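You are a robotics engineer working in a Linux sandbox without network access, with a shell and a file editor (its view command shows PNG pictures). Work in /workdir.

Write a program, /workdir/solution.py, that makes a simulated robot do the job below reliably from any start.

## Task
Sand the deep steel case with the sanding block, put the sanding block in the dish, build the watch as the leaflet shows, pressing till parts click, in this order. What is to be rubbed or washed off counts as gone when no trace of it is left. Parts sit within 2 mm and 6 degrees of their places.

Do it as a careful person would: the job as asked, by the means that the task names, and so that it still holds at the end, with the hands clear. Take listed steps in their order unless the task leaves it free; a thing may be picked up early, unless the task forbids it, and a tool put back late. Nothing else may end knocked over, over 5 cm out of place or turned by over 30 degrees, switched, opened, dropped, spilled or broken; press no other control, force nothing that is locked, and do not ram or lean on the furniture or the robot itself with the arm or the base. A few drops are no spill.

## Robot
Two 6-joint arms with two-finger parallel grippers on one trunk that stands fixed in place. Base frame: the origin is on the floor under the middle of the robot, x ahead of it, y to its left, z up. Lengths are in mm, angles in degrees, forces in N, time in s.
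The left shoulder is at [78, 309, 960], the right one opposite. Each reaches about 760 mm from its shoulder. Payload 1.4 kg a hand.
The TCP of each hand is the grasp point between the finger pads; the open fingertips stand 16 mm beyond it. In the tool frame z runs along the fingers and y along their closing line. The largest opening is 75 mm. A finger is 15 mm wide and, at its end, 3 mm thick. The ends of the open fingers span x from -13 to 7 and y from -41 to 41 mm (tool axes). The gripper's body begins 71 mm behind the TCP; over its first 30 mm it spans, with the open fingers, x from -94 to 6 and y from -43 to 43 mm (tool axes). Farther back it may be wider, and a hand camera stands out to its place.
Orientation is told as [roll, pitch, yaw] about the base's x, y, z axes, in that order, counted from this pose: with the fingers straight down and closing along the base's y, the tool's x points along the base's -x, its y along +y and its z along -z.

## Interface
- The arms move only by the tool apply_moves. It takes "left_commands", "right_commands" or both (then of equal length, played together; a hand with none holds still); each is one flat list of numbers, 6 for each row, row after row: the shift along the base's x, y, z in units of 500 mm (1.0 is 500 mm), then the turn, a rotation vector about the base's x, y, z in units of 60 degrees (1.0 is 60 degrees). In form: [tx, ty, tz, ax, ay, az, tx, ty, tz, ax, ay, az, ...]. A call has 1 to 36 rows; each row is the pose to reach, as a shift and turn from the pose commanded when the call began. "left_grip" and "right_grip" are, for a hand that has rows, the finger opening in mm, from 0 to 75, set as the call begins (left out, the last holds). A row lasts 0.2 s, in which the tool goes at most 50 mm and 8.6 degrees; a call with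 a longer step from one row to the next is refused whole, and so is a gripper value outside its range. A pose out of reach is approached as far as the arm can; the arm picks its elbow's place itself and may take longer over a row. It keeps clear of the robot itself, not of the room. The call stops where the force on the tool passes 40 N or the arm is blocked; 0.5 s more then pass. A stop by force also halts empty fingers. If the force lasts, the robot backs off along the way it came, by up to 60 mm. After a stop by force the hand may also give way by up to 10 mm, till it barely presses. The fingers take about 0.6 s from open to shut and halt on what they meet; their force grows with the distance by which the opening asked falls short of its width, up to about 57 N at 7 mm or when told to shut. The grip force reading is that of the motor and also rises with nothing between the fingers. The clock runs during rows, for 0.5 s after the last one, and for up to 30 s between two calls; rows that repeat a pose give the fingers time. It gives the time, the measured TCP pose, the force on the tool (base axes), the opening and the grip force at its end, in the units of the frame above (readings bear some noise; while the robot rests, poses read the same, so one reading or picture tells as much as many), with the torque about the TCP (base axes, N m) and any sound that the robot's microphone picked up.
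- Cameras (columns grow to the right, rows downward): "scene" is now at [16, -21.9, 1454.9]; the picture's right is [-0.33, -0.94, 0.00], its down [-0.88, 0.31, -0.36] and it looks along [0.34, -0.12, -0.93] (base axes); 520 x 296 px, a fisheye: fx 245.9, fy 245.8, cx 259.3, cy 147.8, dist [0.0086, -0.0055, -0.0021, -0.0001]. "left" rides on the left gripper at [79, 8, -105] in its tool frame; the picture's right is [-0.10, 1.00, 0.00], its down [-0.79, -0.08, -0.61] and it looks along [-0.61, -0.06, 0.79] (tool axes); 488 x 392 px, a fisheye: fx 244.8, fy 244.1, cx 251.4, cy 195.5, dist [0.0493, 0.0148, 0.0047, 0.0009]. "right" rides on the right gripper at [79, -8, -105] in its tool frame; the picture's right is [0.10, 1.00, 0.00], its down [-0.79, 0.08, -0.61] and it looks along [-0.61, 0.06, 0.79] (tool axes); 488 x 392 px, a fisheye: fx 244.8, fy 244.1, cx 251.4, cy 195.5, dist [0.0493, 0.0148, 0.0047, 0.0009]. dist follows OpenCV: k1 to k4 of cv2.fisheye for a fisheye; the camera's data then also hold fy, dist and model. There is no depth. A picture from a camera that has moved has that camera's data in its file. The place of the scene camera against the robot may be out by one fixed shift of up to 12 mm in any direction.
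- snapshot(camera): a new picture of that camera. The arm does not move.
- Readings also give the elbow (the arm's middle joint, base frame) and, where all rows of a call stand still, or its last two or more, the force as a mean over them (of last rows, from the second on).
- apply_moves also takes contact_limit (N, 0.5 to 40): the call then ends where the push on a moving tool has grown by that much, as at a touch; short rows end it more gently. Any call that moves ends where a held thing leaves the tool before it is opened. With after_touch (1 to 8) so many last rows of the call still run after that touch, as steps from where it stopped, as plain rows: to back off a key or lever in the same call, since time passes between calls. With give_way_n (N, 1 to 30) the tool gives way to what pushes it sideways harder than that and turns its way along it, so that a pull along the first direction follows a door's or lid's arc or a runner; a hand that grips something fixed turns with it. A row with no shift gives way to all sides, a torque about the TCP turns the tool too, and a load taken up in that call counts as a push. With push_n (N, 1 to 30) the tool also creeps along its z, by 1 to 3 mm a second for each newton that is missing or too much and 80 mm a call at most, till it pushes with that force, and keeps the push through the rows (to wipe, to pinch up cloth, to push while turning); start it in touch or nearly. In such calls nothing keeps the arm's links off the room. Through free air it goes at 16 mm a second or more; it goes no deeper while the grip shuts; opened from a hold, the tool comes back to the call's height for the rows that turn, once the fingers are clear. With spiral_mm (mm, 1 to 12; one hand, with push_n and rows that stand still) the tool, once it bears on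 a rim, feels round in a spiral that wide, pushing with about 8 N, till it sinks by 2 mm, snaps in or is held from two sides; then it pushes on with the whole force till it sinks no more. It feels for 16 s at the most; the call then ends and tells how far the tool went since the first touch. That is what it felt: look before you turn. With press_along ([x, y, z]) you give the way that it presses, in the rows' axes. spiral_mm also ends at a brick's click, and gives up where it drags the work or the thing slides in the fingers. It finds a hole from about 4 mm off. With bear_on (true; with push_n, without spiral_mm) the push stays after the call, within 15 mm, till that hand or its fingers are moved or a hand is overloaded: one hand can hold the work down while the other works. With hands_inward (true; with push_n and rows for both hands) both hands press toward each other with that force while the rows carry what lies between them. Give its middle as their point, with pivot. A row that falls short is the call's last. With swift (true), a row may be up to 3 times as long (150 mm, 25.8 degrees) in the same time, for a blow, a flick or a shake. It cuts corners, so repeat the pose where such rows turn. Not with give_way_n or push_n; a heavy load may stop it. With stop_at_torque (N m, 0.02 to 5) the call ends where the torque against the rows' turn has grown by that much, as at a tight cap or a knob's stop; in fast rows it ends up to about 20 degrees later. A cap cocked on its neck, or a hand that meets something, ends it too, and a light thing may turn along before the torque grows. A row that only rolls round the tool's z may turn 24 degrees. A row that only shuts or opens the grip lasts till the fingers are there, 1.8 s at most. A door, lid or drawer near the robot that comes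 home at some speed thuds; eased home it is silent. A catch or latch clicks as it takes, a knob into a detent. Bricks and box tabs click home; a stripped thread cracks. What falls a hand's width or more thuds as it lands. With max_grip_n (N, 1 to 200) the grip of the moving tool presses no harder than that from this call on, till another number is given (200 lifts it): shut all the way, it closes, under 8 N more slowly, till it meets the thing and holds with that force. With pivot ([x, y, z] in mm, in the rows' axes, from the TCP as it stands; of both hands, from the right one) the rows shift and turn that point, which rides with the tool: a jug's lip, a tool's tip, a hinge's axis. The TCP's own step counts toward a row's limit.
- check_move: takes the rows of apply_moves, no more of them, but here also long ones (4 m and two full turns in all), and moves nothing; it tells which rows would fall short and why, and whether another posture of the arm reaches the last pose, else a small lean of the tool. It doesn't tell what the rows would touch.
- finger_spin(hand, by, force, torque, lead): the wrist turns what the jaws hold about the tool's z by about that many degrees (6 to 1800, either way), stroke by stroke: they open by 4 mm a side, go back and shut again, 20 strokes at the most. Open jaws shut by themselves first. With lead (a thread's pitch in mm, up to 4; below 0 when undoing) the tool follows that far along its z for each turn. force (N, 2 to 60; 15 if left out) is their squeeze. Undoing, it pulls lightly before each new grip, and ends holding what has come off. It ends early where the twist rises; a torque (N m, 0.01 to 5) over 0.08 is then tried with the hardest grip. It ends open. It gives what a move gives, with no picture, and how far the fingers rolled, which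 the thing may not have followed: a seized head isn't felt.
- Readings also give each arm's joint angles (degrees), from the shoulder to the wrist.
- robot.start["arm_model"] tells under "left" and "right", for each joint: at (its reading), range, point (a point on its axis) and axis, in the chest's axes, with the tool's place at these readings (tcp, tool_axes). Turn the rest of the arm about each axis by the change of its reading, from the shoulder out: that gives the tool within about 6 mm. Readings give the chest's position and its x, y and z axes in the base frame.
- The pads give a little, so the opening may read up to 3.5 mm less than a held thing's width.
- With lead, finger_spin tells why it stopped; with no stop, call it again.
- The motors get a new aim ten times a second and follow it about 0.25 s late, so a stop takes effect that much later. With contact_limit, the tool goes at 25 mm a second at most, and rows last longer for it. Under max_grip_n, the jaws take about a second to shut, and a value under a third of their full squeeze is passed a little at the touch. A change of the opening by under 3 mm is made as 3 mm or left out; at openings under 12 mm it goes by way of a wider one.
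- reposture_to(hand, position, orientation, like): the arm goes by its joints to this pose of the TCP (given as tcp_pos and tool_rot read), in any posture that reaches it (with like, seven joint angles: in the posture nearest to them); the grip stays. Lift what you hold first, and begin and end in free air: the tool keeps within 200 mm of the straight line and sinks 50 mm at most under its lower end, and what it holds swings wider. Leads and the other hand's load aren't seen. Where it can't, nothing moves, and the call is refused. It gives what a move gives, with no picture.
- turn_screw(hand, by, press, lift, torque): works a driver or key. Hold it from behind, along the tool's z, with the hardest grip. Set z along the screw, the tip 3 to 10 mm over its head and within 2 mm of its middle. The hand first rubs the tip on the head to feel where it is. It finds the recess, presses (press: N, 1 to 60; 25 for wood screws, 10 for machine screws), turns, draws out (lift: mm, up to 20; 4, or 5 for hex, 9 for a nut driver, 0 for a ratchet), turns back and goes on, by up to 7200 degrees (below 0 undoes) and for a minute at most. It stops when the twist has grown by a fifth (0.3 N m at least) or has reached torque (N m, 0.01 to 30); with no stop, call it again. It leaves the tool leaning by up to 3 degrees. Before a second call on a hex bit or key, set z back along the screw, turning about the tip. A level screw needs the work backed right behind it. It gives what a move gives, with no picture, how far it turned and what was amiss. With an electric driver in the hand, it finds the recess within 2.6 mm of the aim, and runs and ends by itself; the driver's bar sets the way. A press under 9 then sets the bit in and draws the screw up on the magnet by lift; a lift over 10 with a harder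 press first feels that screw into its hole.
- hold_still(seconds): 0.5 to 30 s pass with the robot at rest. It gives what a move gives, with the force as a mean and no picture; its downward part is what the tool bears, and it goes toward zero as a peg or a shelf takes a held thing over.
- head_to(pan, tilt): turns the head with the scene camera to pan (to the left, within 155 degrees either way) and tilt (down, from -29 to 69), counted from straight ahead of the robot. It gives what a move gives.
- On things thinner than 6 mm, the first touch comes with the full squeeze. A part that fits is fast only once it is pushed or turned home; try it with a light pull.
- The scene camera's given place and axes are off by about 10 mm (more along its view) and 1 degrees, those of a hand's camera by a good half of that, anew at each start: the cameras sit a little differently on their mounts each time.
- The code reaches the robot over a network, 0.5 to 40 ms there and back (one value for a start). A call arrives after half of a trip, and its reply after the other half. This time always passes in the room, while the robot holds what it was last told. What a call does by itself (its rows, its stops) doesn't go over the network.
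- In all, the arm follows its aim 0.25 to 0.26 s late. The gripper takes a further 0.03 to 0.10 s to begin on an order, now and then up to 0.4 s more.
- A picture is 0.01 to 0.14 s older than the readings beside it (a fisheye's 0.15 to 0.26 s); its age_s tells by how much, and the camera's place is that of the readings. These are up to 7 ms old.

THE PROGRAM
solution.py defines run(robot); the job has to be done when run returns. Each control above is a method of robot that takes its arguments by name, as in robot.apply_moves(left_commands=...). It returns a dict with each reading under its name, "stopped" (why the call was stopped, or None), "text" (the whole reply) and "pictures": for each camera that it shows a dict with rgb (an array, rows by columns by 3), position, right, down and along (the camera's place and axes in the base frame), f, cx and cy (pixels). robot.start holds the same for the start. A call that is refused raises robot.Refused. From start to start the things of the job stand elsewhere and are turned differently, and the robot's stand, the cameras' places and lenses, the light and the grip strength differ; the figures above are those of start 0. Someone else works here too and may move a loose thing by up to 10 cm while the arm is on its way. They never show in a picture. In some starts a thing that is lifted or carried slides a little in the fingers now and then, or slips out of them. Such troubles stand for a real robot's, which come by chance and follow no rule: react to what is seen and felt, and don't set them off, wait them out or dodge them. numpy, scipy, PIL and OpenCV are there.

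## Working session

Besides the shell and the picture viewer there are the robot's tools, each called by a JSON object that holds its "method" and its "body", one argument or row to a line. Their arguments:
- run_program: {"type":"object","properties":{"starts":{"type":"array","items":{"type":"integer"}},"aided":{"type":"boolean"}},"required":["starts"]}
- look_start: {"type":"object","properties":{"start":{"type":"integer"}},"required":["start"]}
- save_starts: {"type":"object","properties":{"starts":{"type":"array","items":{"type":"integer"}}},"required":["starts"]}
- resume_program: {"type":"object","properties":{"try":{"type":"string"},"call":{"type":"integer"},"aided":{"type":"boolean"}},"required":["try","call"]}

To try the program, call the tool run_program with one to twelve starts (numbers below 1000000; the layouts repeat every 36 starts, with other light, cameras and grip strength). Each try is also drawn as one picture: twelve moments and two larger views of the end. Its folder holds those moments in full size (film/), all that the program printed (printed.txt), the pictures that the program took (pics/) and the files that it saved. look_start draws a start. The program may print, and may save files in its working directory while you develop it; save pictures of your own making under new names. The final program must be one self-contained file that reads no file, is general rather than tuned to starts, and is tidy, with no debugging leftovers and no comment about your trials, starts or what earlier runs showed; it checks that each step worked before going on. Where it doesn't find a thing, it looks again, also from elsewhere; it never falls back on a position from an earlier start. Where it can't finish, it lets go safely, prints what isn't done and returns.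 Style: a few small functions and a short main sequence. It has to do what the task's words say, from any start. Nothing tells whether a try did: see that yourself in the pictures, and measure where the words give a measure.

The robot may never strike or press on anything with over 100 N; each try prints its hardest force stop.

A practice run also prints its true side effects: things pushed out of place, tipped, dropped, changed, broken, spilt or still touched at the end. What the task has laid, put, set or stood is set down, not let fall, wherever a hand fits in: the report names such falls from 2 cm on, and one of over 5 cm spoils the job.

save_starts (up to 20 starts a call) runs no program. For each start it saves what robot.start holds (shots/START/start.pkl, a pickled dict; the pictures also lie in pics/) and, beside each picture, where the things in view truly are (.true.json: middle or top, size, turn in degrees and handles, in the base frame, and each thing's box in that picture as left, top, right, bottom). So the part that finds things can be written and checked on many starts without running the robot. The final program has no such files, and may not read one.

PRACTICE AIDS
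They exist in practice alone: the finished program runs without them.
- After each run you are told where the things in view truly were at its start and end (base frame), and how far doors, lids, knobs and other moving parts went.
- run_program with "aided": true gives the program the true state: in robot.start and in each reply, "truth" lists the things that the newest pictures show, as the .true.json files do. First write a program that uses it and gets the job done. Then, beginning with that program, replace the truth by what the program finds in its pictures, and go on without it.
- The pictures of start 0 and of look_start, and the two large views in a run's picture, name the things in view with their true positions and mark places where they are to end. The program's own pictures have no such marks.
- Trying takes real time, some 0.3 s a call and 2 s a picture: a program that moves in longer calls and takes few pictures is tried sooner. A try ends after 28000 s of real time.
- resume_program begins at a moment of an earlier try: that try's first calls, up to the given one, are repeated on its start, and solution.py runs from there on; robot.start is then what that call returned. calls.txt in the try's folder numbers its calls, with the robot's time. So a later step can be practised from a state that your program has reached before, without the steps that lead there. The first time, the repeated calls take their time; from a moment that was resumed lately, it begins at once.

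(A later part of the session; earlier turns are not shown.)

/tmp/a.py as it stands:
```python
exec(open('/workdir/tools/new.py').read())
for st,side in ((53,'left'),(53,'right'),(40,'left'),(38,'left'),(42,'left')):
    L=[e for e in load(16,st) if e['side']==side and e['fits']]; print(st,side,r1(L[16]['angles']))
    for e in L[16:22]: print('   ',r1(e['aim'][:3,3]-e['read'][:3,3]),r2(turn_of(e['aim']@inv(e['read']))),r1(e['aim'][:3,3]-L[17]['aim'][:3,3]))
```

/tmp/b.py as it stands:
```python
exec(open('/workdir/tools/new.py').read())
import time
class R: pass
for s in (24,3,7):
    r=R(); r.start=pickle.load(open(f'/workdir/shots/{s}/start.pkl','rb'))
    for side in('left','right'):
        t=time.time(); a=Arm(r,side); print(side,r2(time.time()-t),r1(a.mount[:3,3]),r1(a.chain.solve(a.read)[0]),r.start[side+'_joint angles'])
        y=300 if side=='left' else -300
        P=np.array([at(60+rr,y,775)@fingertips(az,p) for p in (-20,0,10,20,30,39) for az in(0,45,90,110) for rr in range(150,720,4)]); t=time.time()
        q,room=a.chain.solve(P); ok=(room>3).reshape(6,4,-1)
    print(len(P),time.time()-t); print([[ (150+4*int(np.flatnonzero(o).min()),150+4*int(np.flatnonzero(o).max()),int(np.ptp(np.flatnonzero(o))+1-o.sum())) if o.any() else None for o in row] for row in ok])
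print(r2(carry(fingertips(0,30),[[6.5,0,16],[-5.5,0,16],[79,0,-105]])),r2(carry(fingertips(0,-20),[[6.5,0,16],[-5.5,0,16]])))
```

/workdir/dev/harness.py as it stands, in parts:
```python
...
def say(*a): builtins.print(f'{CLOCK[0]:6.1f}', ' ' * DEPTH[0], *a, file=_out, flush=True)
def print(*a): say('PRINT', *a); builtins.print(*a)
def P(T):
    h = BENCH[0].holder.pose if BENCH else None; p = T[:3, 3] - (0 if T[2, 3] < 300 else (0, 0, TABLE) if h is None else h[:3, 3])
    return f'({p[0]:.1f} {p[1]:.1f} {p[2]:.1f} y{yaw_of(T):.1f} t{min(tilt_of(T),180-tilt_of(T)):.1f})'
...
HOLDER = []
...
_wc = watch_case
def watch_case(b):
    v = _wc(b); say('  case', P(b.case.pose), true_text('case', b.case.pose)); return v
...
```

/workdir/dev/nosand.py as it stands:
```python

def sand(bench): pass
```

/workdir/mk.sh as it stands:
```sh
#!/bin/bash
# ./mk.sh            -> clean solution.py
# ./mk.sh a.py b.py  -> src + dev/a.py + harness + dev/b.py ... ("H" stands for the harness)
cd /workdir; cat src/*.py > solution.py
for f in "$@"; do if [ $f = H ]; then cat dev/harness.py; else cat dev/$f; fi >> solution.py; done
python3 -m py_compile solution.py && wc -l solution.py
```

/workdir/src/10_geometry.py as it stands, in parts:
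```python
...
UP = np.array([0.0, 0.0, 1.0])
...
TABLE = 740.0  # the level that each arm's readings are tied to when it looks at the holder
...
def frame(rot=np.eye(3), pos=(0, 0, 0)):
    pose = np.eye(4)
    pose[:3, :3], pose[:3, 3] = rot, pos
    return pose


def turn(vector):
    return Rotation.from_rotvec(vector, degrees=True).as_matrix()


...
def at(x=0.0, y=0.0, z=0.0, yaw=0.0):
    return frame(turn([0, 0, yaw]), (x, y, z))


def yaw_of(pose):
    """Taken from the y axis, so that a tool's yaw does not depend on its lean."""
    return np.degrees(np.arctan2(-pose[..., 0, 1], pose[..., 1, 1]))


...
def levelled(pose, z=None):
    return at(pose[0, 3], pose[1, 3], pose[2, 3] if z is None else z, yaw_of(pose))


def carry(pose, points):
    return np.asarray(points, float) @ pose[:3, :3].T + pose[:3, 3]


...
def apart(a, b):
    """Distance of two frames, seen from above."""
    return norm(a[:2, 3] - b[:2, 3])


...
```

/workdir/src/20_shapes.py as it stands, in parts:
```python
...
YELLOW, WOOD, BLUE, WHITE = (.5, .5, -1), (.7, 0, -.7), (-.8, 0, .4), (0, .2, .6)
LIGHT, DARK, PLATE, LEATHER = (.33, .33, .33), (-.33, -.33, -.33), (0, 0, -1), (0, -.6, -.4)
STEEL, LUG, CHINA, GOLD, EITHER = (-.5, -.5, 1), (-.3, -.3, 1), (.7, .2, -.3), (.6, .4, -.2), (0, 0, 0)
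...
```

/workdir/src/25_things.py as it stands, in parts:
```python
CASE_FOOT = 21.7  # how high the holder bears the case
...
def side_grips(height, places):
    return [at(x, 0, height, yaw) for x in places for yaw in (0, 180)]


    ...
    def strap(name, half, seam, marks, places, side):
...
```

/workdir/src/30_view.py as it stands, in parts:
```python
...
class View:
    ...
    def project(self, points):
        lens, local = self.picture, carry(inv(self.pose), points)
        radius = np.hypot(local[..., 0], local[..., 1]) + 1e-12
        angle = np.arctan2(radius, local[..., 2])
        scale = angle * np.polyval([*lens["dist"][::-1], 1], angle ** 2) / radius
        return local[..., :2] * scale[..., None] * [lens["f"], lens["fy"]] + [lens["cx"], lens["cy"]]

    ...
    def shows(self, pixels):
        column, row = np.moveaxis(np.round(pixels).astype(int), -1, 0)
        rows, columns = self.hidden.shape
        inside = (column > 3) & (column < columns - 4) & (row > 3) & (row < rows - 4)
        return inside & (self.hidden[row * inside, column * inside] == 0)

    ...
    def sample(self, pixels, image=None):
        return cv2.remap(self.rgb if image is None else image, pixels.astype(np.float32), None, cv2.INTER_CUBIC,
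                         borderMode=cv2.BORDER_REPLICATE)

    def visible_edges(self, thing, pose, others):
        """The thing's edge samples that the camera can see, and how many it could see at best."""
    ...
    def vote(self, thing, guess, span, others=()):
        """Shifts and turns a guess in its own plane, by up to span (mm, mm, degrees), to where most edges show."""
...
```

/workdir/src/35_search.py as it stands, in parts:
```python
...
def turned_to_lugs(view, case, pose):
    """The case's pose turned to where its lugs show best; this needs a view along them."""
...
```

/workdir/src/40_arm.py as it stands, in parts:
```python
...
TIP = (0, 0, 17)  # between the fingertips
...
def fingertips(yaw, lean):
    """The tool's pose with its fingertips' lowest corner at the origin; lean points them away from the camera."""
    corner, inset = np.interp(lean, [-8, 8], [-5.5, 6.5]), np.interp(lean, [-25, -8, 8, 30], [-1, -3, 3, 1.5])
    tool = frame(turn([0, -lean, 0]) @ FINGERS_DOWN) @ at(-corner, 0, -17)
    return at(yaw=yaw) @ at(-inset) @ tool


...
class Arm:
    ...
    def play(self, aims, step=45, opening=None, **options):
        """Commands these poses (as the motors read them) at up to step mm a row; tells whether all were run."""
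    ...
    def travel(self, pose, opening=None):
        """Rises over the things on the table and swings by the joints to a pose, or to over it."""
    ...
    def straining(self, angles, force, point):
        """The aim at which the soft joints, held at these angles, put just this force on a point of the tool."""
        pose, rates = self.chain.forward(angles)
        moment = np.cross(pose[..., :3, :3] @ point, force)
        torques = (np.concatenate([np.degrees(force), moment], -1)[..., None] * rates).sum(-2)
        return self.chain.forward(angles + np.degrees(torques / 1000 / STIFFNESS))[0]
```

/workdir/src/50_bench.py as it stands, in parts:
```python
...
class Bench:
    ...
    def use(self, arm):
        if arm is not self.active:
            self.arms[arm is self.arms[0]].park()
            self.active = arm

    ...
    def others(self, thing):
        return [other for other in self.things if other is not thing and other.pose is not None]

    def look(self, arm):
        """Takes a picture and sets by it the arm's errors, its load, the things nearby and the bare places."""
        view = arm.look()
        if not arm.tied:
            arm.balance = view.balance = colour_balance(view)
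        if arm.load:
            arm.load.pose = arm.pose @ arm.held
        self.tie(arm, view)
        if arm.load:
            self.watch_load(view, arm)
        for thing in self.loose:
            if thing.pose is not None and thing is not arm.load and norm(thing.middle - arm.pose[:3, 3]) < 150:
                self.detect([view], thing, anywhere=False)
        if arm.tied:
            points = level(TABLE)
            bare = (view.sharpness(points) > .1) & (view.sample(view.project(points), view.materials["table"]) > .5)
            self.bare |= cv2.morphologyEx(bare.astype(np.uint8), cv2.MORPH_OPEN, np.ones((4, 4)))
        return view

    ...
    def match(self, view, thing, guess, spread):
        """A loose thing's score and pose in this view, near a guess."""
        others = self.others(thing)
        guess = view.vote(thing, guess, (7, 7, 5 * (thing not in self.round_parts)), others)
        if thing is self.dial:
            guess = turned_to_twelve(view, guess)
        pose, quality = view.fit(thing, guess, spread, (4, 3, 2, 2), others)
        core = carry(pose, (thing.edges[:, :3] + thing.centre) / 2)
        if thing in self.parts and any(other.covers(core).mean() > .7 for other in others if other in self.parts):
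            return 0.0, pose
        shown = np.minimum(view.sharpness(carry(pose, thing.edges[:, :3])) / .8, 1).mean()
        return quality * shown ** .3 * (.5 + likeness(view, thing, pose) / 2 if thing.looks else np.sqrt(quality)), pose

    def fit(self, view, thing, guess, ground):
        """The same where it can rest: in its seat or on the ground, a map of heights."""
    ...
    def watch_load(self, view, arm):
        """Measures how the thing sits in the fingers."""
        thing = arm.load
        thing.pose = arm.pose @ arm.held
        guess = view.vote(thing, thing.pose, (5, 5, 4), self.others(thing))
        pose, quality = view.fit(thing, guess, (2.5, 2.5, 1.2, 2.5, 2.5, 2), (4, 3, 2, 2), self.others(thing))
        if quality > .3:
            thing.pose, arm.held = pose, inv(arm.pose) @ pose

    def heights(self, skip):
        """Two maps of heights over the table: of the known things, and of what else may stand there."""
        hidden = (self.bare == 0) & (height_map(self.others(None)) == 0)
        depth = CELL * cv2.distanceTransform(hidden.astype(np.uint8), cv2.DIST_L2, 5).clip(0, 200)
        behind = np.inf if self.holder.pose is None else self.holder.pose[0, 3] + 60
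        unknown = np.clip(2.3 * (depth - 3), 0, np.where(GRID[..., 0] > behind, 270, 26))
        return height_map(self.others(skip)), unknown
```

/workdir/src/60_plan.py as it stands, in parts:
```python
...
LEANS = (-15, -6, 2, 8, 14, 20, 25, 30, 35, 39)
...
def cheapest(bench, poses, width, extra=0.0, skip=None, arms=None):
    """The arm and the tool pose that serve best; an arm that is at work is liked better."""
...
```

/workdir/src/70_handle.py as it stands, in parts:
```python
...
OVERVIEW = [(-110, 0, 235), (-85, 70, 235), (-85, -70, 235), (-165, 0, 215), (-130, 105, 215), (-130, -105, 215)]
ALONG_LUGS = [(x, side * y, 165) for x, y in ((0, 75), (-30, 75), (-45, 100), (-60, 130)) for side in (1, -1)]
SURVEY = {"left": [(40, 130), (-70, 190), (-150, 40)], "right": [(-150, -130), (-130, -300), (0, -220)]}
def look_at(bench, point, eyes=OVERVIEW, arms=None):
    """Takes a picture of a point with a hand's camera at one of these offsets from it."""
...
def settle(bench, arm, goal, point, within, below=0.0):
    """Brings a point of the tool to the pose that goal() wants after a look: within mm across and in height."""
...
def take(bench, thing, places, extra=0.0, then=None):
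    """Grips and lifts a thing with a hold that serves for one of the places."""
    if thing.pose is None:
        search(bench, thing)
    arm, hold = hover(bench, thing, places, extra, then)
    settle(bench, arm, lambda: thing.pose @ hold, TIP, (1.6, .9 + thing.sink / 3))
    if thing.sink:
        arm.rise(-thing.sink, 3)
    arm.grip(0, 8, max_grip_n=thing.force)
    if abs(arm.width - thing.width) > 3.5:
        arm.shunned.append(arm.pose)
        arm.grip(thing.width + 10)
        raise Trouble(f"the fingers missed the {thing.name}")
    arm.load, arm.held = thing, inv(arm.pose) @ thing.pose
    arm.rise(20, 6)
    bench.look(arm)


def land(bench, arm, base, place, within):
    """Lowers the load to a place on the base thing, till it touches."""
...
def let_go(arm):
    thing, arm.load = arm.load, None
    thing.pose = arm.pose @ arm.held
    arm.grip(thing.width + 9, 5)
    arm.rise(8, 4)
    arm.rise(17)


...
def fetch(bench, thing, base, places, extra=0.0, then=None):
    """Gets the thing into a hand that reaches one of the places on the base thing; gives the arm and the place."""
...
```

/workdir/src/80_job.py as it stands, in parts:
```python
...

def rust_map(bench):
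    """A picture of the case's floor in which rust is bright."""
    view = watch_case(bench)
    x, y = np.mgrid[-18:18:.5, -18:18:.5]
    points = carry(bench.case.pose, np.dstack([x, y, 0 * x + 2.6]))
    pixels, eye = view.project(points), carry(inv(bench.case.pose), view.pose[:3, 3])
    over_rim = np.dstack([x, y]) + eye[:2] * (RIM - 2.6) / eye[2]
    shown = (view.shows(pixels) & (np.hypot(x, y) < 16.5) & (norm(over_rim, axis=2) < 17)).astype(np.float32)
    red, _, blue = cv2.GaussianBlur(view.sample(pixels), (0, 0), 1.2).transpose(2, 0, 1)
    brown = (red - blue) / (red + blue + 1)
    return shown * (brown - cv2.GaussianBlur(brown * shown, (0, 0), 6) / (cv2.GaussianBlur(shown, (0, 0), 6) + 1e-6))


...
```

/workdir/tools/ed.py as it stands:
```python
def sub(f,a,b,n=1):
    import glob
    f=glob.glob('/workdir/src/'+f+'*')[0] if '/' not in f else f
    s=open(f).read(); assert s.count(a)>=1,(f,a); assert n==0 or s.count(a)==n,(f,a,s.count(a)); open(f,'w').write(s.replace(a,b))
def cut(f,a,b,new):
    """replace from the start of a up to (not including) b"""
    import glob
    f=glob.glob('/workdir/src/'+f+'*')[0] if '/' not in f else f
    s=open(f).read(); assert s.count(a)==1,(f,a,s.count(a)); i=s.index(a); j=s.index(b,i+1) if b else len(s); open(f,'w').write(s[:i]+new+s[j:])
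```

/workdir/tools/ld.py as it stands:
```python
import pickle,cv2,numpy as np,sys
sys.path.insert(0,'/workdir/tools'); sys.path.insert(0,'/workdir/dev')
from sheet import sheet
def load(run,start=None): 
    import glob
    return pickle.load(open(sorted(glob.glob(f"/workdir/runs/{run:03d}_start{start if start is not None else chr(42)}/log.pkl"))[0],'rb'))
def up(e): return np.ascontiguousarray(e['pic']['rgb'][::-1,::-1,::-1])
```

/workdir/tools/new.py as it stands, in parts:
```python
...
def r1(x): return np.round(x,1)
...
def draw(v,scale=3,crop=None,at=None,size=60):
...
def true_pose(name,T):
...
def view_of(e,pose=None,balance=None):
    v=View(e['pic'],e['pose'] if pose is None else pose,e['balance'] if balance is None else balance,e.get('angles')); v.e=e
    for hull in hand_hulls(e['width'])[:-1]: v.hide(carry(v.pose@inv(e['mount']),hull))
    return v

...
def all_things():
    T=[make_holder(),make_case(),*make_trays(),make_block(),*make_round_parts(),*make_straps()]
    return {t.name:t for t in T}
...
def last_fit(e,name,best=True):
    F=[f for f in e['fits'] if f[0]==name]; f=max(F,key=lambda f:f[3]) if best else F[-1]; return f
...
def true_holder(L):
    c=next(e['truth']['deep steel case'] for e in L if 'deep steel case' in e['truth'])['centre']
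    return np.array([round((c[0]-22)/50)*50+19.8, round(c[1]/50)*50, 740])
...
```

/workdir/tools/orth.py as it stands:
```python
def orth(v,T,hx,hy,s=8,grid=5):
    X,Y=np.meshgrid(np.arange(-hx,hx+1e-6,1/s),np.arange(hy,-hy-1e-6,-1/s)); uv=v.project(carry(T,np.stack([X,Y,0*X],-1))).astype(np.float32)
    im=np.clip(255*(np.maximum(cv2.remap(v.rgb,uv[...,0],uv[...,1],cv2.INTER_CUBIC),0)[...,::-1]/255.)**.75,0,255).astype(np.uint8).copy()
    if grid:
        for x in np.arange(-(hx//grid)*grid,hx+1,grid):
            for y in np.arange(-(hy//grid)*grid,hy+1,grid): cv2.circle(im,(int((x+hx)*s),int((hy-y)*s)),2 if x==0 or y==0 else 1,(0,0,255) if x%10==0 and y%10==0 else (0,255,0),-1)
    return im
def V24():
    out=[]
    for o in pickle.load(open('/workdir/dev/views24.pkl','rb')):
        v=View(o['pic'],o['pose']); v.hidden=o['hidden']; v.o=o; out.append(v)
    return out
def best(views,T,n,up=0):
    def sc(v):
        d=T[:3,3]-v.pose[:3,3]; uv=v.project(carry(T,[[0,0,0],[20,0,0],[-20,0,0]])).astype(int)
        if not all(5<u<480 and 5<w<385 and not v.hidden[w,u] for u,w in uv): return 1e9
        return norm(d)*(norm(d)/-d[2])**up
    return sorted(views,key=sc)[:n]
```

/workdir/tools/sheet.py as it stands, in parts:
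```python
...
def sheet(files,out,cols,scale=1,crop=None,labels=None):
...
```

View /workdir/v/a.png

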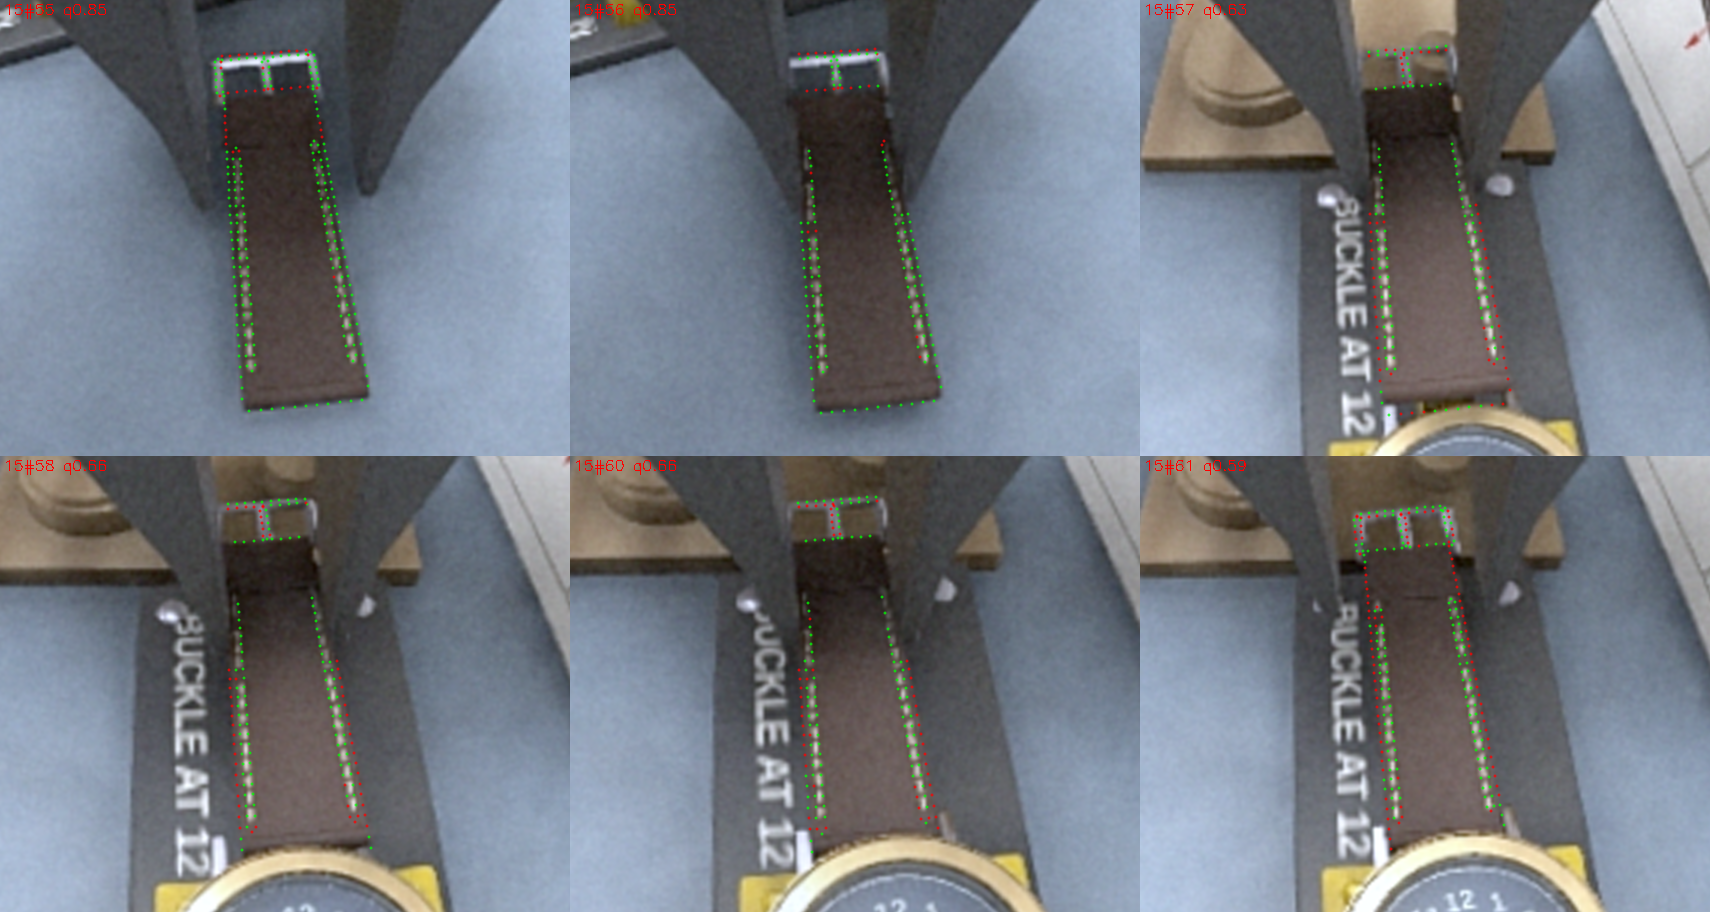

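```bash
cd /workdir && cat > /tmp/e.py <<'E'
exec(open('tools/ed.py').read())
sub('20','(0, 0, -1), (0, -.6, -.4)','(0, 0, -1), (.7, -1, -.1)')
cut('50','''        guess = view.vote(thing, thing.pose, (5, 5, 4)''','''            thing.pose, arm.held = pose''','''        others = self.others(thing)
        still = view.fit(thing, thing.pose, (1, 1, 1, 1.5, 1.5, 1.5), (2, 2, 2), others)
        slid = view.fit(thing, view.vote(thing, thing.pose, (7, 7, 6), others), (2, 2, 2.5, 5, 5, 2), (5, 3, 2, 2), others)
        pose, quality = slid if slid[1] > still[1] + .05 else still
        if quality > .3:
''')
sub('70','''    arm.load, arm.held = thing, inv(arm.pose) @ thing.pose
''','''    arm.load, arm.held = thing, inv(arm.pose) @ thing.pose
    arm.held[1, 3] -= carry(arm.held, inv(thing.pose) @ arm.pose @ [*TIP, 1] * [1, 0, 0, 0] [:3] if False else thing.centre)[1]
''')
sub('70','''    arm.held[1, 3] -= carry(arm.held, inv(thing.pose) @ arm.pose @ [*TIP, 1] * [1, 0, 0, 0] [:3] if False else thing.centre)[1]
''','''    arm.held[1, 3] -= carry(arm.held, thing.centre)[1]
''')
E
python3 /tmp/e.py; cat > dev/x1.py <<'E'
def tr(tag):
    S=SPY[0].seen; out=[]
    for n in ('buckle strap','tail strap','deep steel case'):
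        t=S.get(n)
        if t and norm((t['centre']-HOLDER[0])[:2])<110: out.append(f"{n[:4]} {np.subtract(t['centre'],HOLDER[0]).round(0)} y{t['yaw']:.0f} t{t['tilt']} z{np.subtract(t['foot_top_z'],740)}")
    a=BENCH[0].active; say('TR',tag,'F',SPY[0].last[a.side+'_wrist_force'],P(a.pose@at(z=17)),*out)
def fit_strap(b,s):
    s.grips=side_grips(1.5,[17]); s.force=40
    watch_case(b)
    arm,place=fetch(b,s,b.case,(at(z=1.5)@s.seat)[None])
    land(b,arm,b.case,place,.6); tr('landed')
    touch=arm.aim; arm.heard=''; angles=arm.angles
    for F in (3,6,9,12,16,20,25):
        ok=arm.play([arm.straining(angles,-F*UP,TIP)]*2,8); arm.look(); tr(F)
        if not ok or 'snap' in arm.heard: break
    arm.play([touch],8); let_go(arm); b.look(arm); tr('after')
E
./mk.sh nosand.py x1.py H && ./rs 21 15 10 11
```

```text
1535 solution.py
try 021_start15 call 178
```

{"method": "resume_program", "body": {
  "try": "021_start15",
  "call": 178,
  "aided": true
}}

```text
start 15: the program ran to its end; ended at 994 s after 323 calls; force stops 0; side effects: none; picture: runs/023_start15/film.png
truly, at the start (base frame, mm): sanding block middle [324.0, -31.0, 751.0], turned 71.0 degrees; deep steel case middle [472.0, 50.0, 768.0], turned -90.0 degrees; dish top [480.0, -175.0, 744.0], turned -90.0 degrees; movement ring middle [485.0, 259.0, 759.0], turned -93.0 degrees; dial movement middle [481.0, 189.0, 760.0], turned -163.0 degrees; domed watch glass middle [429.0, 262.0, 759.0], turned -93.0 degrees; fluted bezel middle [425.0, 192.0, 760.0], turned -93.0 degrees; buckle strap middle [372.0, 36.0, 742.0], turned 164.0 degrees; tail strap middle [373.0, -201.0, 759.0], turned -79.0 degrees; strap rest middle [351.0, -207.0, 748.0], turned -79.0 degrees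; watch parts board middle [455.0, 226.0, 749.0], turned -93.0 degrees; dish middle [480.0, -175.0, 747.0], turned -90.0 degrees; watch leaflet middle [642.0, 79.0, 873.0], turned -87.0 degrees; red tin middle [390.0, -395.0, 752.0], turned -80.0 degrees; strap carton middle [510.0, -400.0, 749.0], turned -6.0 degrees; parcel box left front ear middle [368.0, -492.0, 741.0], turned to -0.0 degrees (shut 90.0, open 0.0)
truly, at the end (base frame, mm): sanding block middle [478.0, -176.0, 755.0], turned 0.0 degrees; deep steel case middle [509.0, 0.0, 751.0], turned 33.0 degrees; dish top [480.0, -175.0, 744.0], turned -90.0 degrees; dial movement middle [511.0, -2.0, 751.0], turned 33.0 degrees; domed watch glass middle [511.0, -2.0, 757.0], turned 82.0 degrees; fluted bezel middle [511.0, -2.0, 757.0], turned 30.0 degrees; buckle strap middle [495.0, 129.0, 756.0], turned -144.0 degrees; tail strap middle [454.0, -26.0, 759.0], turned -100.0 degrees; red tin middle [390.0, -395.0, 752.0], turned -80.0 degrees; parcel box left front ear middle [368.0, -492.0, 741.0], turned to -0.0 degrees (shut 90.0, open 0.0); parcel box inner wall middle [321.0, -620.0, 741.0], turned to 0.0 degrees (shut 90.0, open 0.0); parcel box wall top middle [346.0, -620.0, 741.0], turned to -0.0 degrees (shut 90.0, open 0.0); parcel box left side middle [461.0, -492.0, 741.0], turned to 0.0 degrees (shut 90.0, open 0.0); parcel box front wall middle [371.0, -620.0, 741.0], turned to -0.0 degrees (shut 90.0, open 0.0); strap rest middle [351.0, -207.0, 748.0], turned -79.0 degrees; strap carton middle [510.0, -400.0, 749.0], turned -6.0 degrees
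truly, parts that move: parcel box left front ear turns from 90 (shut) to 0 (open) degrees: -0 at the start, -0 to -0 on the way, -0 at the end; parcel box inner wall turns from 90 (shut) to 0 (open) degrees: 0 at the start, 0 to 0 on the way, 0 at the end; parcel box left side turns from 90 (shut) to 0 (open) degrees: 0 at the start, 0 to 0 on the way, 0 at the end; parcel box wall top turns from 90 (shut) to 0 (open) degrees: -0 at the start, -0 to -0 on the way, -0 at the end; parcel box front wall turns from 90 (shut) to 0 (open) degrees: -0 at the start, -0 to -0 on the way, -0 at the end; parcel box left back ear turns from 90 (shut) to 0 (open) degrees: 0 at the start, 0 to 0 on the way, 0 at the end; parcel box left lid wing turns from 90 (shut) to 0 (open) degrees: 0 at the start, 0 to 0 on the way, 0 at the end
trying again: the hand does not get to its place
trying again: the hand does not get to its place
trying again: the hand does not get to its place
trying again: the hand does not get to its place
```

```bash
cd /workdir && W=230 ./lg 23 15 '> land' 90 1 'route\|detect'
```

```text
 420.8 > land right case (0 22.8 1.5 y90 t0.0) 0.60 @192
 433.8 look #4 right (-4.2 44.4 53.6 y91.2 t20.5) holder 0.83 shift [-4.3 -0.7 -0.2] | load q 0.84 d [0.2 0 -0][0 -0.1 -0.1] at (-3.7 23.5 49.6 y91.5 t1.0) T[-6 65 50..57 y-88 t2] E[1 1.2 -0.9 -0.5d]
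 438 arrive [-2.4 0.1 10.4] F [-3.1, -2.8, 5.2]
 442 arrive [0.6 1.3 10.4] F [-1.0, -1.4, 4.3]
 445.7 arrive [1.1 2.2 10.4] F [2.6, 2.5, 4.2]
 445.7 look #5 right (1.7 43.7 37.4 y90.6 t21.2) holder 0.77 shift [1.1 -1.7 1.5] | load q 0.51 d [-2.5 1.2 0.2][1.2 0.9 -3.4] at (0.9 20.4 33.3 y87.6 t1.2) T[1 64 19..43 y-90 t13] E[1.6 -1 4.6 -2.4d]
 449.6 arrive [-1.7 -0.1 10.4] F [6.1, 6.6, 4.4]
 453.1 arrive [0 0.9 10.3] F [2.6, 1.9, 4.4]
 456.7 arrive [-0.7 0.7 10.3] F [3.0, 1.6, 5.0]
 456.7 look #6 right (-1.7 46.6 35.8 y94.2 t21.1) holder 0.76 shift [-0.1 0.5 -0.2] | load q 0.48 d [-0.1 -0.2 -0][0.1 -0.4 0.5] at (-0.7 23.2 31.7 y91.7 t0.7) T[-3 66 19..42 y-86 t12] E[0.9 -0.1 4.1 -2.3d]
 460.5 arrive [0.6 1.2 10.2] F [3.5, 2.9, 5.0]
 464 arrive [-1.8 0.4 9.9] F [1.7, 1.6, 4.6]
 467.6 arrive [-1 0.3 9.7] F [2.3, 2.5, 4.7]
 467.6 look #7 right (-1.3 45.6 35.6 y93.7 t20.9) holder 0.75 shift [0.2 -0.2 0.4] | load q 0.51 d [0 0.3 0.2][0 0.3 -0.4] at (-0.7 22.2 31.9 y90.8 t0.1) T[-3 66 19..42 y-87 t13] E[1.5 -1.1 3.9 -2.2d]
 471.2 arrive [0 0.1 5] F [2.8, 1.8, 2.0]
 471.2 look #8 right (0 45.5 29.9 y93.7 t20.9) holder 0.74 shift [0.3 -0.2 -0.6] | load q 0.71 d [-6.6 -1.1 1.1][1.6 2 2.7] at (1.8 15.5 27.2 y93.4 t2.6) T[-2 65 20..34 y-86 t7] E[1.1 -6.9 0.7 -0.6d]
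 475.2 arrive [0.3 0.4 3.9] F [0.1, -0.1, 1.3]
 475.2 look #9 right (0.6 53.4 30.6 y91.2 t23.4) holder 0.72 shift [0.7 0.6 1.3] | load q 0.76 d [2.6 0 1.3][0.5 1.9 0] at (1.1 26.1 28 y91 t1.5) T[0 74 23..34 y-89 t7] E[0.2 -5.2 0.8 0.0d]
 479.1 arrive [0.7 0.6 5.1] F [-1.8, -1.7, 2.5]
 479.1 look #10 right (0.6 49.9 30.9 y90.9 t25.1) holder 0.72 shift [0.7 -0.4 0.8] | load q 0.83 d [0.1 0 0.1][0 0.1 0.1] at (1.1 22.8 27.6 y90.9 t0.5) T[0 71 25..34 y-89 t7] E[0.2 -5.5 0.6 -0.1d]
 482.9 arrive [0.9 1.1 6.5] F [-1.5, -2.0, 2.5]
 482.9 look #11 right (-0.3 50.9 31.6 y91 t25.4) holder 0.71 shift [-0.2 0.4 0.1] | load q 0.79 d [0.2 -0.1 0][0 0.1 0] at (0.3 24 28.2 y91 t0.5) T[-1 71 25..34 y-89 t7] E[0.3 -4.3 0.3 0.0d]
 482.9 TR landed F [-1.5, -2.0, 2.5] (-0.2 51.4 30.7 y91 t25.4) buck [-1 71 30] y-89 t7 z[25 34] deep [2 1 28] y-97 t1 z[22 34]
 484.4 TR 3 F [0.6, 1.5, 2.7] (-0.3 50.9 30.2 y91 t25.1) buck [-1 71 29] y-89 t7 z[25 34] deep [2 1 29] y-97 t3 z[21 37]
 485.8 TR 6 F [3.0, 3.7, 5.2] (-0.7 50.9 27.5 y90.9 t25.1) buck [-1 71 27] y-89 t8 z[20 33] deep [2 1 30] y-97 t7 z[20 40]
 487.3 TR 9 F [-3.9, -3.3, 7.3] (-1.8 49.6 25.8 y90.9 t24.8) buck [-1 71 27] y-89 t8 z[20 33] deep [2 1 31] y-97 t9 z[20 42]
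 488.7 TR 12 F [1.8, 2.2, 10.1] (-2.6 49.3 24.4 y91 t24.6) buck [-1 72 26] y-89 t7 z[20 32] deep [2 2 33] y-97 t14 z[19 46]
 490.3 TR 16 F [2.9, 3.6, 12.3] (-4.1 50.5 19.8 y91 t24.7) buck [-2 73 24] y-89 t5 z[21 28] deep [-4 14 44] y-123 t54 z[11 77]
 491.9 TR 20 F [3.6, 4.5, 16.3] (-5.7 49.4 16.9 y91.1 t24.4) buck [-2 73 24] y-89 t5 z[21 28] deep [-4 14 44] y-123 t55 z[11 77]
 494.2 TEXT ['stopped in row 6 (right hand): the arm was blocked; the commanded pose is now the measured one'] [-2.4, -2.2, 0.6] width 20.0
 494.2 TR 25 F [-2.4, -2.2, 0.6] (-1 54.9 24.7 y91.3 t25.9) buck [-2 76 25] y-88 t5 z[21 29] deep [-4 14 41] y-118 t46 z[11 71]
 495.1 > let_go right @244
 499.3 look #19 right (-9.2 43.1 29.4 y91.2 t22.8) holder 0.70 shift [-0.9 -0.1 -2.3]
 499.3 TR after F [3.6, 3.6, -1.6] (-9.2 43.4 28.5 y91.2 t22.8) buck [25 79 16] y-144 t22 z[-2 34] deep [-1 6 31] y-116 t10 z[20 42]
 499.3 STEP 11 @248
 499.3 > fit_strap tail strap @248
 527.9 look #20 left (3.9 -18.7 79.9 y-89.9 t8.2) holder 0.81 shift [1.3 0.6 0.4]
 527.9 case (0 0 21.7 y8 t0.0) T[8 -38 22..34 y-13 t0] E[-6 38.3 -0.4 -69.0d]
 527.9 > take tail strap 0.00 None @254
 550.4 look #21 right (-105.9 -210.4 51.3 y100.3 t7.3) holder 0.75 shift [0.7 -0.3 2.8]
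 556.1 arrive [-0.8 -0.3 -0.2] F [0.7, -0.2, 1.4]
 556.1 look #22 right (-107.7 -209.3 19.1 y100.7 t9.7) holder 0.85 shift [0 0 0]
 560.1 arrive [-1.8 -0.4 -0.1] F [-0.4, -0.3, 1.5]
 560.1 look #23 right (-107.5 -209 18.9 y101 t10.3) holder 0.86 shift [0 0 0]
 566.1 look #24 right (-110.5 -211 28.5 y100.9 t9.8) holder 0.78 shift [0 0 0] | load q 0.83 d [0.7 0.9 -0.6][-0.4 -0.1 -0.4] at (-113.3 -197.6 25.9 y-78.3 t1.9) T[-101 -253 26..31 y-78 t0] E[-1.1 -0.2 -3 -0.3d]
 566.1 > land right case (0 -22.8 1.5 y-90 t0.0) 0.60 @269
 578.7 look #25 right (4.1 -36.4 51 y96.9 t8.1) holder 0.57 shift [0 0 0] | load q 0.83 d [0 0.1 -0.1][-0.2 0.1 -0.2] at (2.3 -22.9 48 y-82.5 t0.2) T[8 -79 46..54 y-82 t2] E[1.5 -0.2 -0.4 -0.5d]
 582.7 arrive [-1.9 0.6 15.7] F [-2.6, -2.3, 8.0]
 586.9 arrive [-2.4 0.9 15.6] F [0.7, 1.4, 8.5]
 591 arrive [-1.7 0.8 15.6] F [-0.5, -0.7, 8.5]
 591 look #26 right (4.7 -35.7 40.4 y97.1 t8.1) holder 0.51 shift [0 0 0] | load q 0.81 d [-0.1 0 0.3][0 0.5 -0.1] at (2.8 -22.1 37.7 y-82.4 t0.8) T[8 -78 38..44 y-82 t1] E[2.1 -0.4 -2.3 -0.4d]
 595.6 arrive [-2.9 0 15.4] F [-8.4, -6.7, 7.4]
 599.7 arrive [-1.5 1.3 15.7] F [-2.0, -2.1, 7.0]
 603.9 arrive [-2.4 0.4 15.9] F [0.3, 0.3, 8.5]
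 603.9 look #27 right (1 -35.2 38.2 y97.7 t7.6) holder 0.72 shift [-3.4 1.3 -2.3] | load q 0.79 d [0 0.1 0.3][0.3 0.1 -0.2] at (-1 -21.8 35.7 y-82 t0.7) T[7 -78 38..46 y-82 t2] E[-0.3 0.1 -4.8 0.0d]
 608.2 arrive [-1.9 -0.1 13.9] F [1.9, 2.1, 7.1]
 612.2 arrive [-1.8 0.5 14] F [2.0, 2.6, 7.5]
 616.1 arrive [-2.1 -0.2 13.9] F [-0.3, -0.4, 5.6]
 616.1 look #28 right (5.7 -36.4 38.8 y98.1 t6.7) holder 0.66 shift [0.7 0.4 0.6] | load q 0.81 d [0 0 0.5][-0.1 0.5 -0.1] at (3.8 -22.9 36.5 y-81.7 t0.6) T[12 -80 38..46 y-82 t3] E[-0.3 1 -3.5 0.3d]
 620.7 arrive [-1.7 0.6 14.5] F [1.1, 1.2, 7.8]
 624.9 arrive [-1.6 0.4 14.4] F [0.9, 1.0, 7.4]
 628.9 arrive [-2.8 0.2 14.2] F [-3.1, -2.2, 5.9]
 628.9 look #29 right (4 -36.3 38.2 y97.7 t7.1) holder 0.60 shift [0 0 0] | load q 0.80 d [-0.1 0 0.4][0 0.4 -0] at (2.1 -22.7 36.4 y-82.1 t0.7) T[9 -80 38..44 y-82 t1] E[0.7 1.1 -3.5 -0.1d]
 633.5 arrive [-2.3 0.3 14.5] F [-4.1, -3.0, 7.3]
 637.6 arrive [-2.1 0 14.4] F [-4.0, -3.1, 6.2]
 637.6 ! land Trouble('the hand does not get to its place')
 637.6 ! fit_strap Trouble('the hand does not get to its place')
 637.6 PRINT trying again: the hand does not get to its place
 637.6 > fit_strap tail strap @305
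 642.7 look #30 right (10.3 -1.1 96.2 y60.1 t19.3) holder 0.26 shift [0 0 0] | load q 0.79 d [0.1 0 -0.1][-0.1 -0.2 0] at (17.1 10.8 97.3 y-119.7 t12.7) T[-9 -38 73..103 y-120 t13] E[-1.8 0.4 -1.4 0.3d]
 642.7 case (0 0 21.7 y5.5 t0.0) T[10 -37 22..33 y-10 t0] E[-8 37.2 -0.4 -74.5d]
 642.7 > land right case (0 -22.8 1.5 y-90 t0.0) 0.60 @308
 647 look #31 right (1.3 -35.9 48.8 y95 t6.7) holder 0.59 shift [0 0 0] | load q 0.80 d [0 0 0][-0.2 0.1 -0] at (0 -22.3 46.9 y-84.8 t0.3) T[6 -80 47..54 y-85 t2] E[-1 1.2 -1.4 0.2d]
 651 arrive [-1.2 0.4 14.6] F [1.6, 2.3, 8.0]
 655.1 arrive [-2.3 0.1 14.5] F [-4.2, -1.0, 7.3]
 659.2 arrive [-1.9 0.4 14.6] F [1.2, 2.0, 7.6]
 659.2 look #32 right (2 -35.5 38 y95.1 t6.8) holder 0.66 shift [-0.6 0.5 -0.3] | load q 0.78 d [0 -0.1 0.1][0 -0.2 -0] at (0.7 -21.9 36.2 y-84.7 t0.4) T[6 -79 38..46 y-85 t2] E[-0.3 0.7 -4.1 0.3d]
 663.8 arrive [-1.5 0.5 14.7] F [-2.3, -1.0, 7.2]
 667.9 arrive [-1 0.2 14.3] F [-3.8, -3.1, 5.8]
 672 arrive [-1.8 0.1 14.6] F [-0.6, -0.4, 7.5]
 672 look #33 right (3.1 -36.7 38 y94.9 t6.8) holder 0.65 shift [0.2 -0.2 -0.1] | load q 0.79 d [0 0 0.1][0 0 -0] at (1.8 -23 36.3 y-85 t0.2) T[7 -80 38..47 y-85 t3] E[-0.4 0.5 -4 0.0d]
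 676.6 arrive [-0.9 0.3 14.4] F [0.8, 1.0, 8.0]
 680.8 arrive [-1.9 0.2 14.6] F [1.3, 0.8, 7.6]
 684.9 arrive [-1.6 0.3 14.5] F [1.6, 2.7, 9.3]
 684.9 look #34 right (3.5 -36.3 38 y95.4 t7.0) holder 0.68 shift [0.1 0 0.1] | load q 0.80 d [0 0 0][0.3 -0.1 0.1] at (2.1 -22.7 36.4 y-84.4 t0.3) T[7 -79 38..47 y-84 t3] E[0.4 -0.1 -3.9 -0.4d]
 689.5 arrive [-1.1 -0.4 15.1] F [5.6, 6.2, 7.7]
 693.7 arrive [-1.1 0 14.5] F [-1.6, -1.5, 7.9]
 698.1 arrive [-1.4 0.5 15.2] F [6.5, 5.9, 8.0]
 698.1 look #35 right (3.8 -37 38.1 y94.7 t6.8) holder 0.63 shift [0.5 -1.2 -0.5] | load q 0.78 d [0 0 0.1][-0.1 0.1 0] at (2.5 -23.4 36.4 y-85.1 t0.4) T[7 -80 38..47 y-85 t3] E[0.2 0.1 -3.8 -0.1d]
 702.8 arrive [-1.4 0 14.2] F [0.6, 1.4, 7.8]
```

```bash
cd /workdir
cat > dev/p9.py <<'E'
exec(open('/workdir/tools/new.py').read())
ims=[]
for r,st,idx in ((21,15,(57,58,59)),(23,15,(4,5)),(20,24,(61,62)),(20,24,(50,)),(21,15,(52,)),(20,9,(57,))):
    L=load(r,st); H0=true_holder(L)
    for i in idx:
        e=L[i]; v=view_of(e); T=all_things(); H=e['things']['holder']; oth=[]
        for n in ('bezel','buckle strap'):
            T[n].pose=e['things'][n] if n!=e['load'] else last_fit(e,n)[2]; oth.append(T[n])
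        case=T['case']; pose=H@at(z=CASE_FOOT); Y=np.arange(-12,12.1,.5); sc=[]
        for y in Y:
            P=pose@at(yaw=y); E=v.visible_edges(case,P,oth)[0]; E=E[(E[:,1]>21)&(abs(E[:,0])<14)&(E[:,2]==5.4)]*np.r_[np.ones(14),0,np.ones(3)]
            if len(E)<2: sc.append(0); continue
            o,n=(v.sample(v.project(carry(P,E[:,:3]+s*E[:,12:15]))[None])[0] for s in (.6,-.6)); c=((n-o)*LUG).sum(1); sc.append((c/np.sqrt(abs(c)+4)).sum())
        sc=gaussian_filter1d(sc,2); y=Y[np.argmax(sc)]; t=true_pose('case',e['truth']); t=at(*(H[:3,3]-H0))@t
        print(r,st,i,len(E),'lug x est',r1(carry(inv(H)@pose@at(yaw=y),[0,26,0])[0]),'true',r1(carry(inv(H)@t,[0,26,0])[0]),'peak',r1(sc.max()))
        E=v.visible_edges(case,pose@at(yaw=y),oth)[0]; E=E[E[:,1]>21]; v.marks=[(v.project(carry(pose@at(yaw=y),E[:,:3])),np.ones(len(E),bool))]
        ims.append(draw(v,5,at=pose@at(0,24,5),size=32))
sheet(ims,'v/a.png',5,1)
E
python3 dev/p9.py
```

```text
21 15 57 13 lug x est 0.2 true 0.5 peak 41.3
21 15 58 12 lug x est -0.7 true -1.5 peak 58.6
21 15 59 13 lug x est -4.5 true -1.0 peak 20.5
23 15 4 0 lug x est 2.5 true 0.5 peak 0.0
23 15 5 0 lug x est 5.4 true 0.9 peak 0
20 24 61 27 lug x est -1.8 true -2.4 peak 29.1
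20 24 62 21 lug x est -1.6 true -1.4 peak 21.0
20 24 50 32 lug x est -2.9 true -2.4 peak 158.6
21 15 52 32 lug x est -0.5 true 0.5 peak 179.0
20 9 57 32 lug x est -0.9 true -0.5 peak 151.8
```

View /workdir/v/a.png

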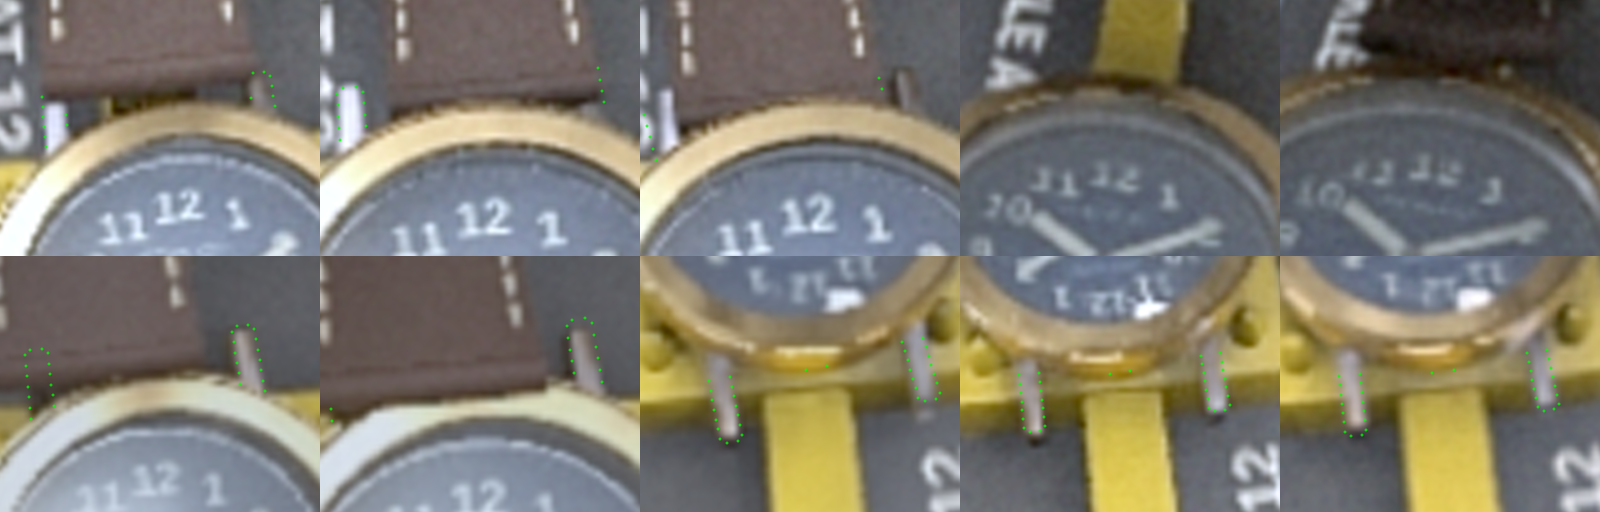

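```bash
cd /workdir && cat > /tmp/e.py <<'E'
exec(open('tools/ed.py').read())
sub('50','''        if arm.load:
            self.watch_load(view, arm)
''','''        if arm.load:
            self.watch_load(view, arm)
        if self.dial not in self.parts and apart(arm.pose, self.case.pose) < 110:
            self.watch_dial(view)
''')
sub('50','''    def heights(self''','''    def watch_dial(self, view):
        """The case has some play in the holder; once its dial is in, that shows how it lies."""
        guess, spread = self.dial.pose, (1.5, 1.5, .1, .1, .1, 4)
        pose, quality = view.fit(self.dial, view.vote(self.dial, guess, (3, 3, 9)), spread, (3, 2, 2))
        if quality > .45 and view.shows(view.project(pose[:3, 3])) and apart(pose, self.holder.pose) < 4:
            view.things.append(self.dial)
            for thing in self.things:
                if thing is not self.holder and thing not in self.loose:
                    thing.pose = levelled(pose @ inv(guess) @ thing.pose, thing.pose[2, 3])

    def heights(self''')
cut('80','def watch_case','def rust_map','''def watch_case(bench, sides=(1, -1)):
    """Measures how the case is turned in the holder, from one of these ends of it; gives the view."""
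    view = look_at(bench, bench.case.pose[:3, 3], [(x, side * y, 165) for x, y in ALONG_LUGS for side in sides])
    middle = (bench.holder if bench.dial in bench.parts else bench.dial).pose[:2, 3]
    bench.case.pose = turned_to_lugs(view, bench.case, at(*middle, TABLE + CASE_FOOT, yaw_of(bench.holder.pose)))
    return view


''')
sub('70','''ALONG_LUGS = [(x, side * y, 165) for x, y in ((0, 75), (-30, 75), (-45, 100), (-60, 130)) for side in (1, -1)]''','''ALONG_LUGS = [(0, 75), (-30, 75), (-45, 100), (-60, 130)]''')
E
python3 /tmp/e.py; cat > dev/x1.py <<'E'
def tr(tag):
    S=SPY[0].seen; out=[]
    for n in ('buckle strap','tail strap','deep steel case'):
        t=S.get(n)
        if t and norm((t['centre']-HOLDER[0])[:2])<110: out.append(f"{n[:4]} {np.subtract(t['centre'],HOLDER[0]).round(0)} y{t['yaw']:.0f} t{t['tilt']} z{np.subtract(t['foot_top_z'],740)}")
    b=BENCH[0]; a=b.active; say('TR',tag,'Fz',SPY[0].last[a.side+'_wrist_force'][2],'tip',r1((a.pose@at(z=17))[2,3]-740),'rel',P(inv(b.case.pose)@a.load.pose) if a.load else '',*out,'|',P(b.case.pose))
def fit_strap(b,s):
    side=1 if s is b.buckle else -1
    watch_case(b,[side])
    arm,place=fetch(b,s,b.case,(s.seat@at(3.5,0,1.5))[None])
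    for k in range(6):
        land(b,arm,b.case,place,.6); tr('landed')
        t=SPY[0].seen[s.name]
        if t['foot_top_z'][1]-740<30: break
    for k in range(2):
        arm.play([at(0,-2.5*side,0)@arm.aim]*2,2); b.look(arm); tr('slid')
    let_go(arm); b.look(arm); tr('let go')
    for rise in (9,10.5,12):
        slope=np.degrees(np.arcsin(rise/40.6))
        poses=np.array([b.case.pose@s.seat@at(9,0,5.3,d)@frame(turn([0,slope,0]))@at(-20.3)@fingertips(yaw,lean) for d in (-20,-10,0,10,20) for yaw in (90,-90) for lean in LEANS])
        arm,i=cheapest(b,poses,38,skip=s); b.use(arm); arm.travel(poses[i],38); b.look(arm)
        settle(b,arm,lambda:poses[i],TIP,(1.5,4.5),0); tr(f'touch {rise}')
        touch=arm.aim; arm.heard=''; angles=arm.angles
        point=(inv(poses[i])@b.case.pose@s.seat@at(-1,0,8))[:3,3]
        for F in (4,8,12,16,20,25,31):
            ok=arm.play([arm.straining(arm.angles,-F*UP,point)]*2,10); arm.look(); tr(F)
            if not ok or 'snap' in arm.heard or SPY[0].seen['deep steel case']['tilt']>7: break
        arm.play([touch],8); arm.rise(25); b.look(arm); tr('after')
        if 'snap' in arm.heard: b.parts.remove(s); return
    raise SystemError
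E
./mk.sh nosand.py x1.py H && ./rs 21 15 10 11
```

```text
1562 solution.py
try 021_start15 call 178
```

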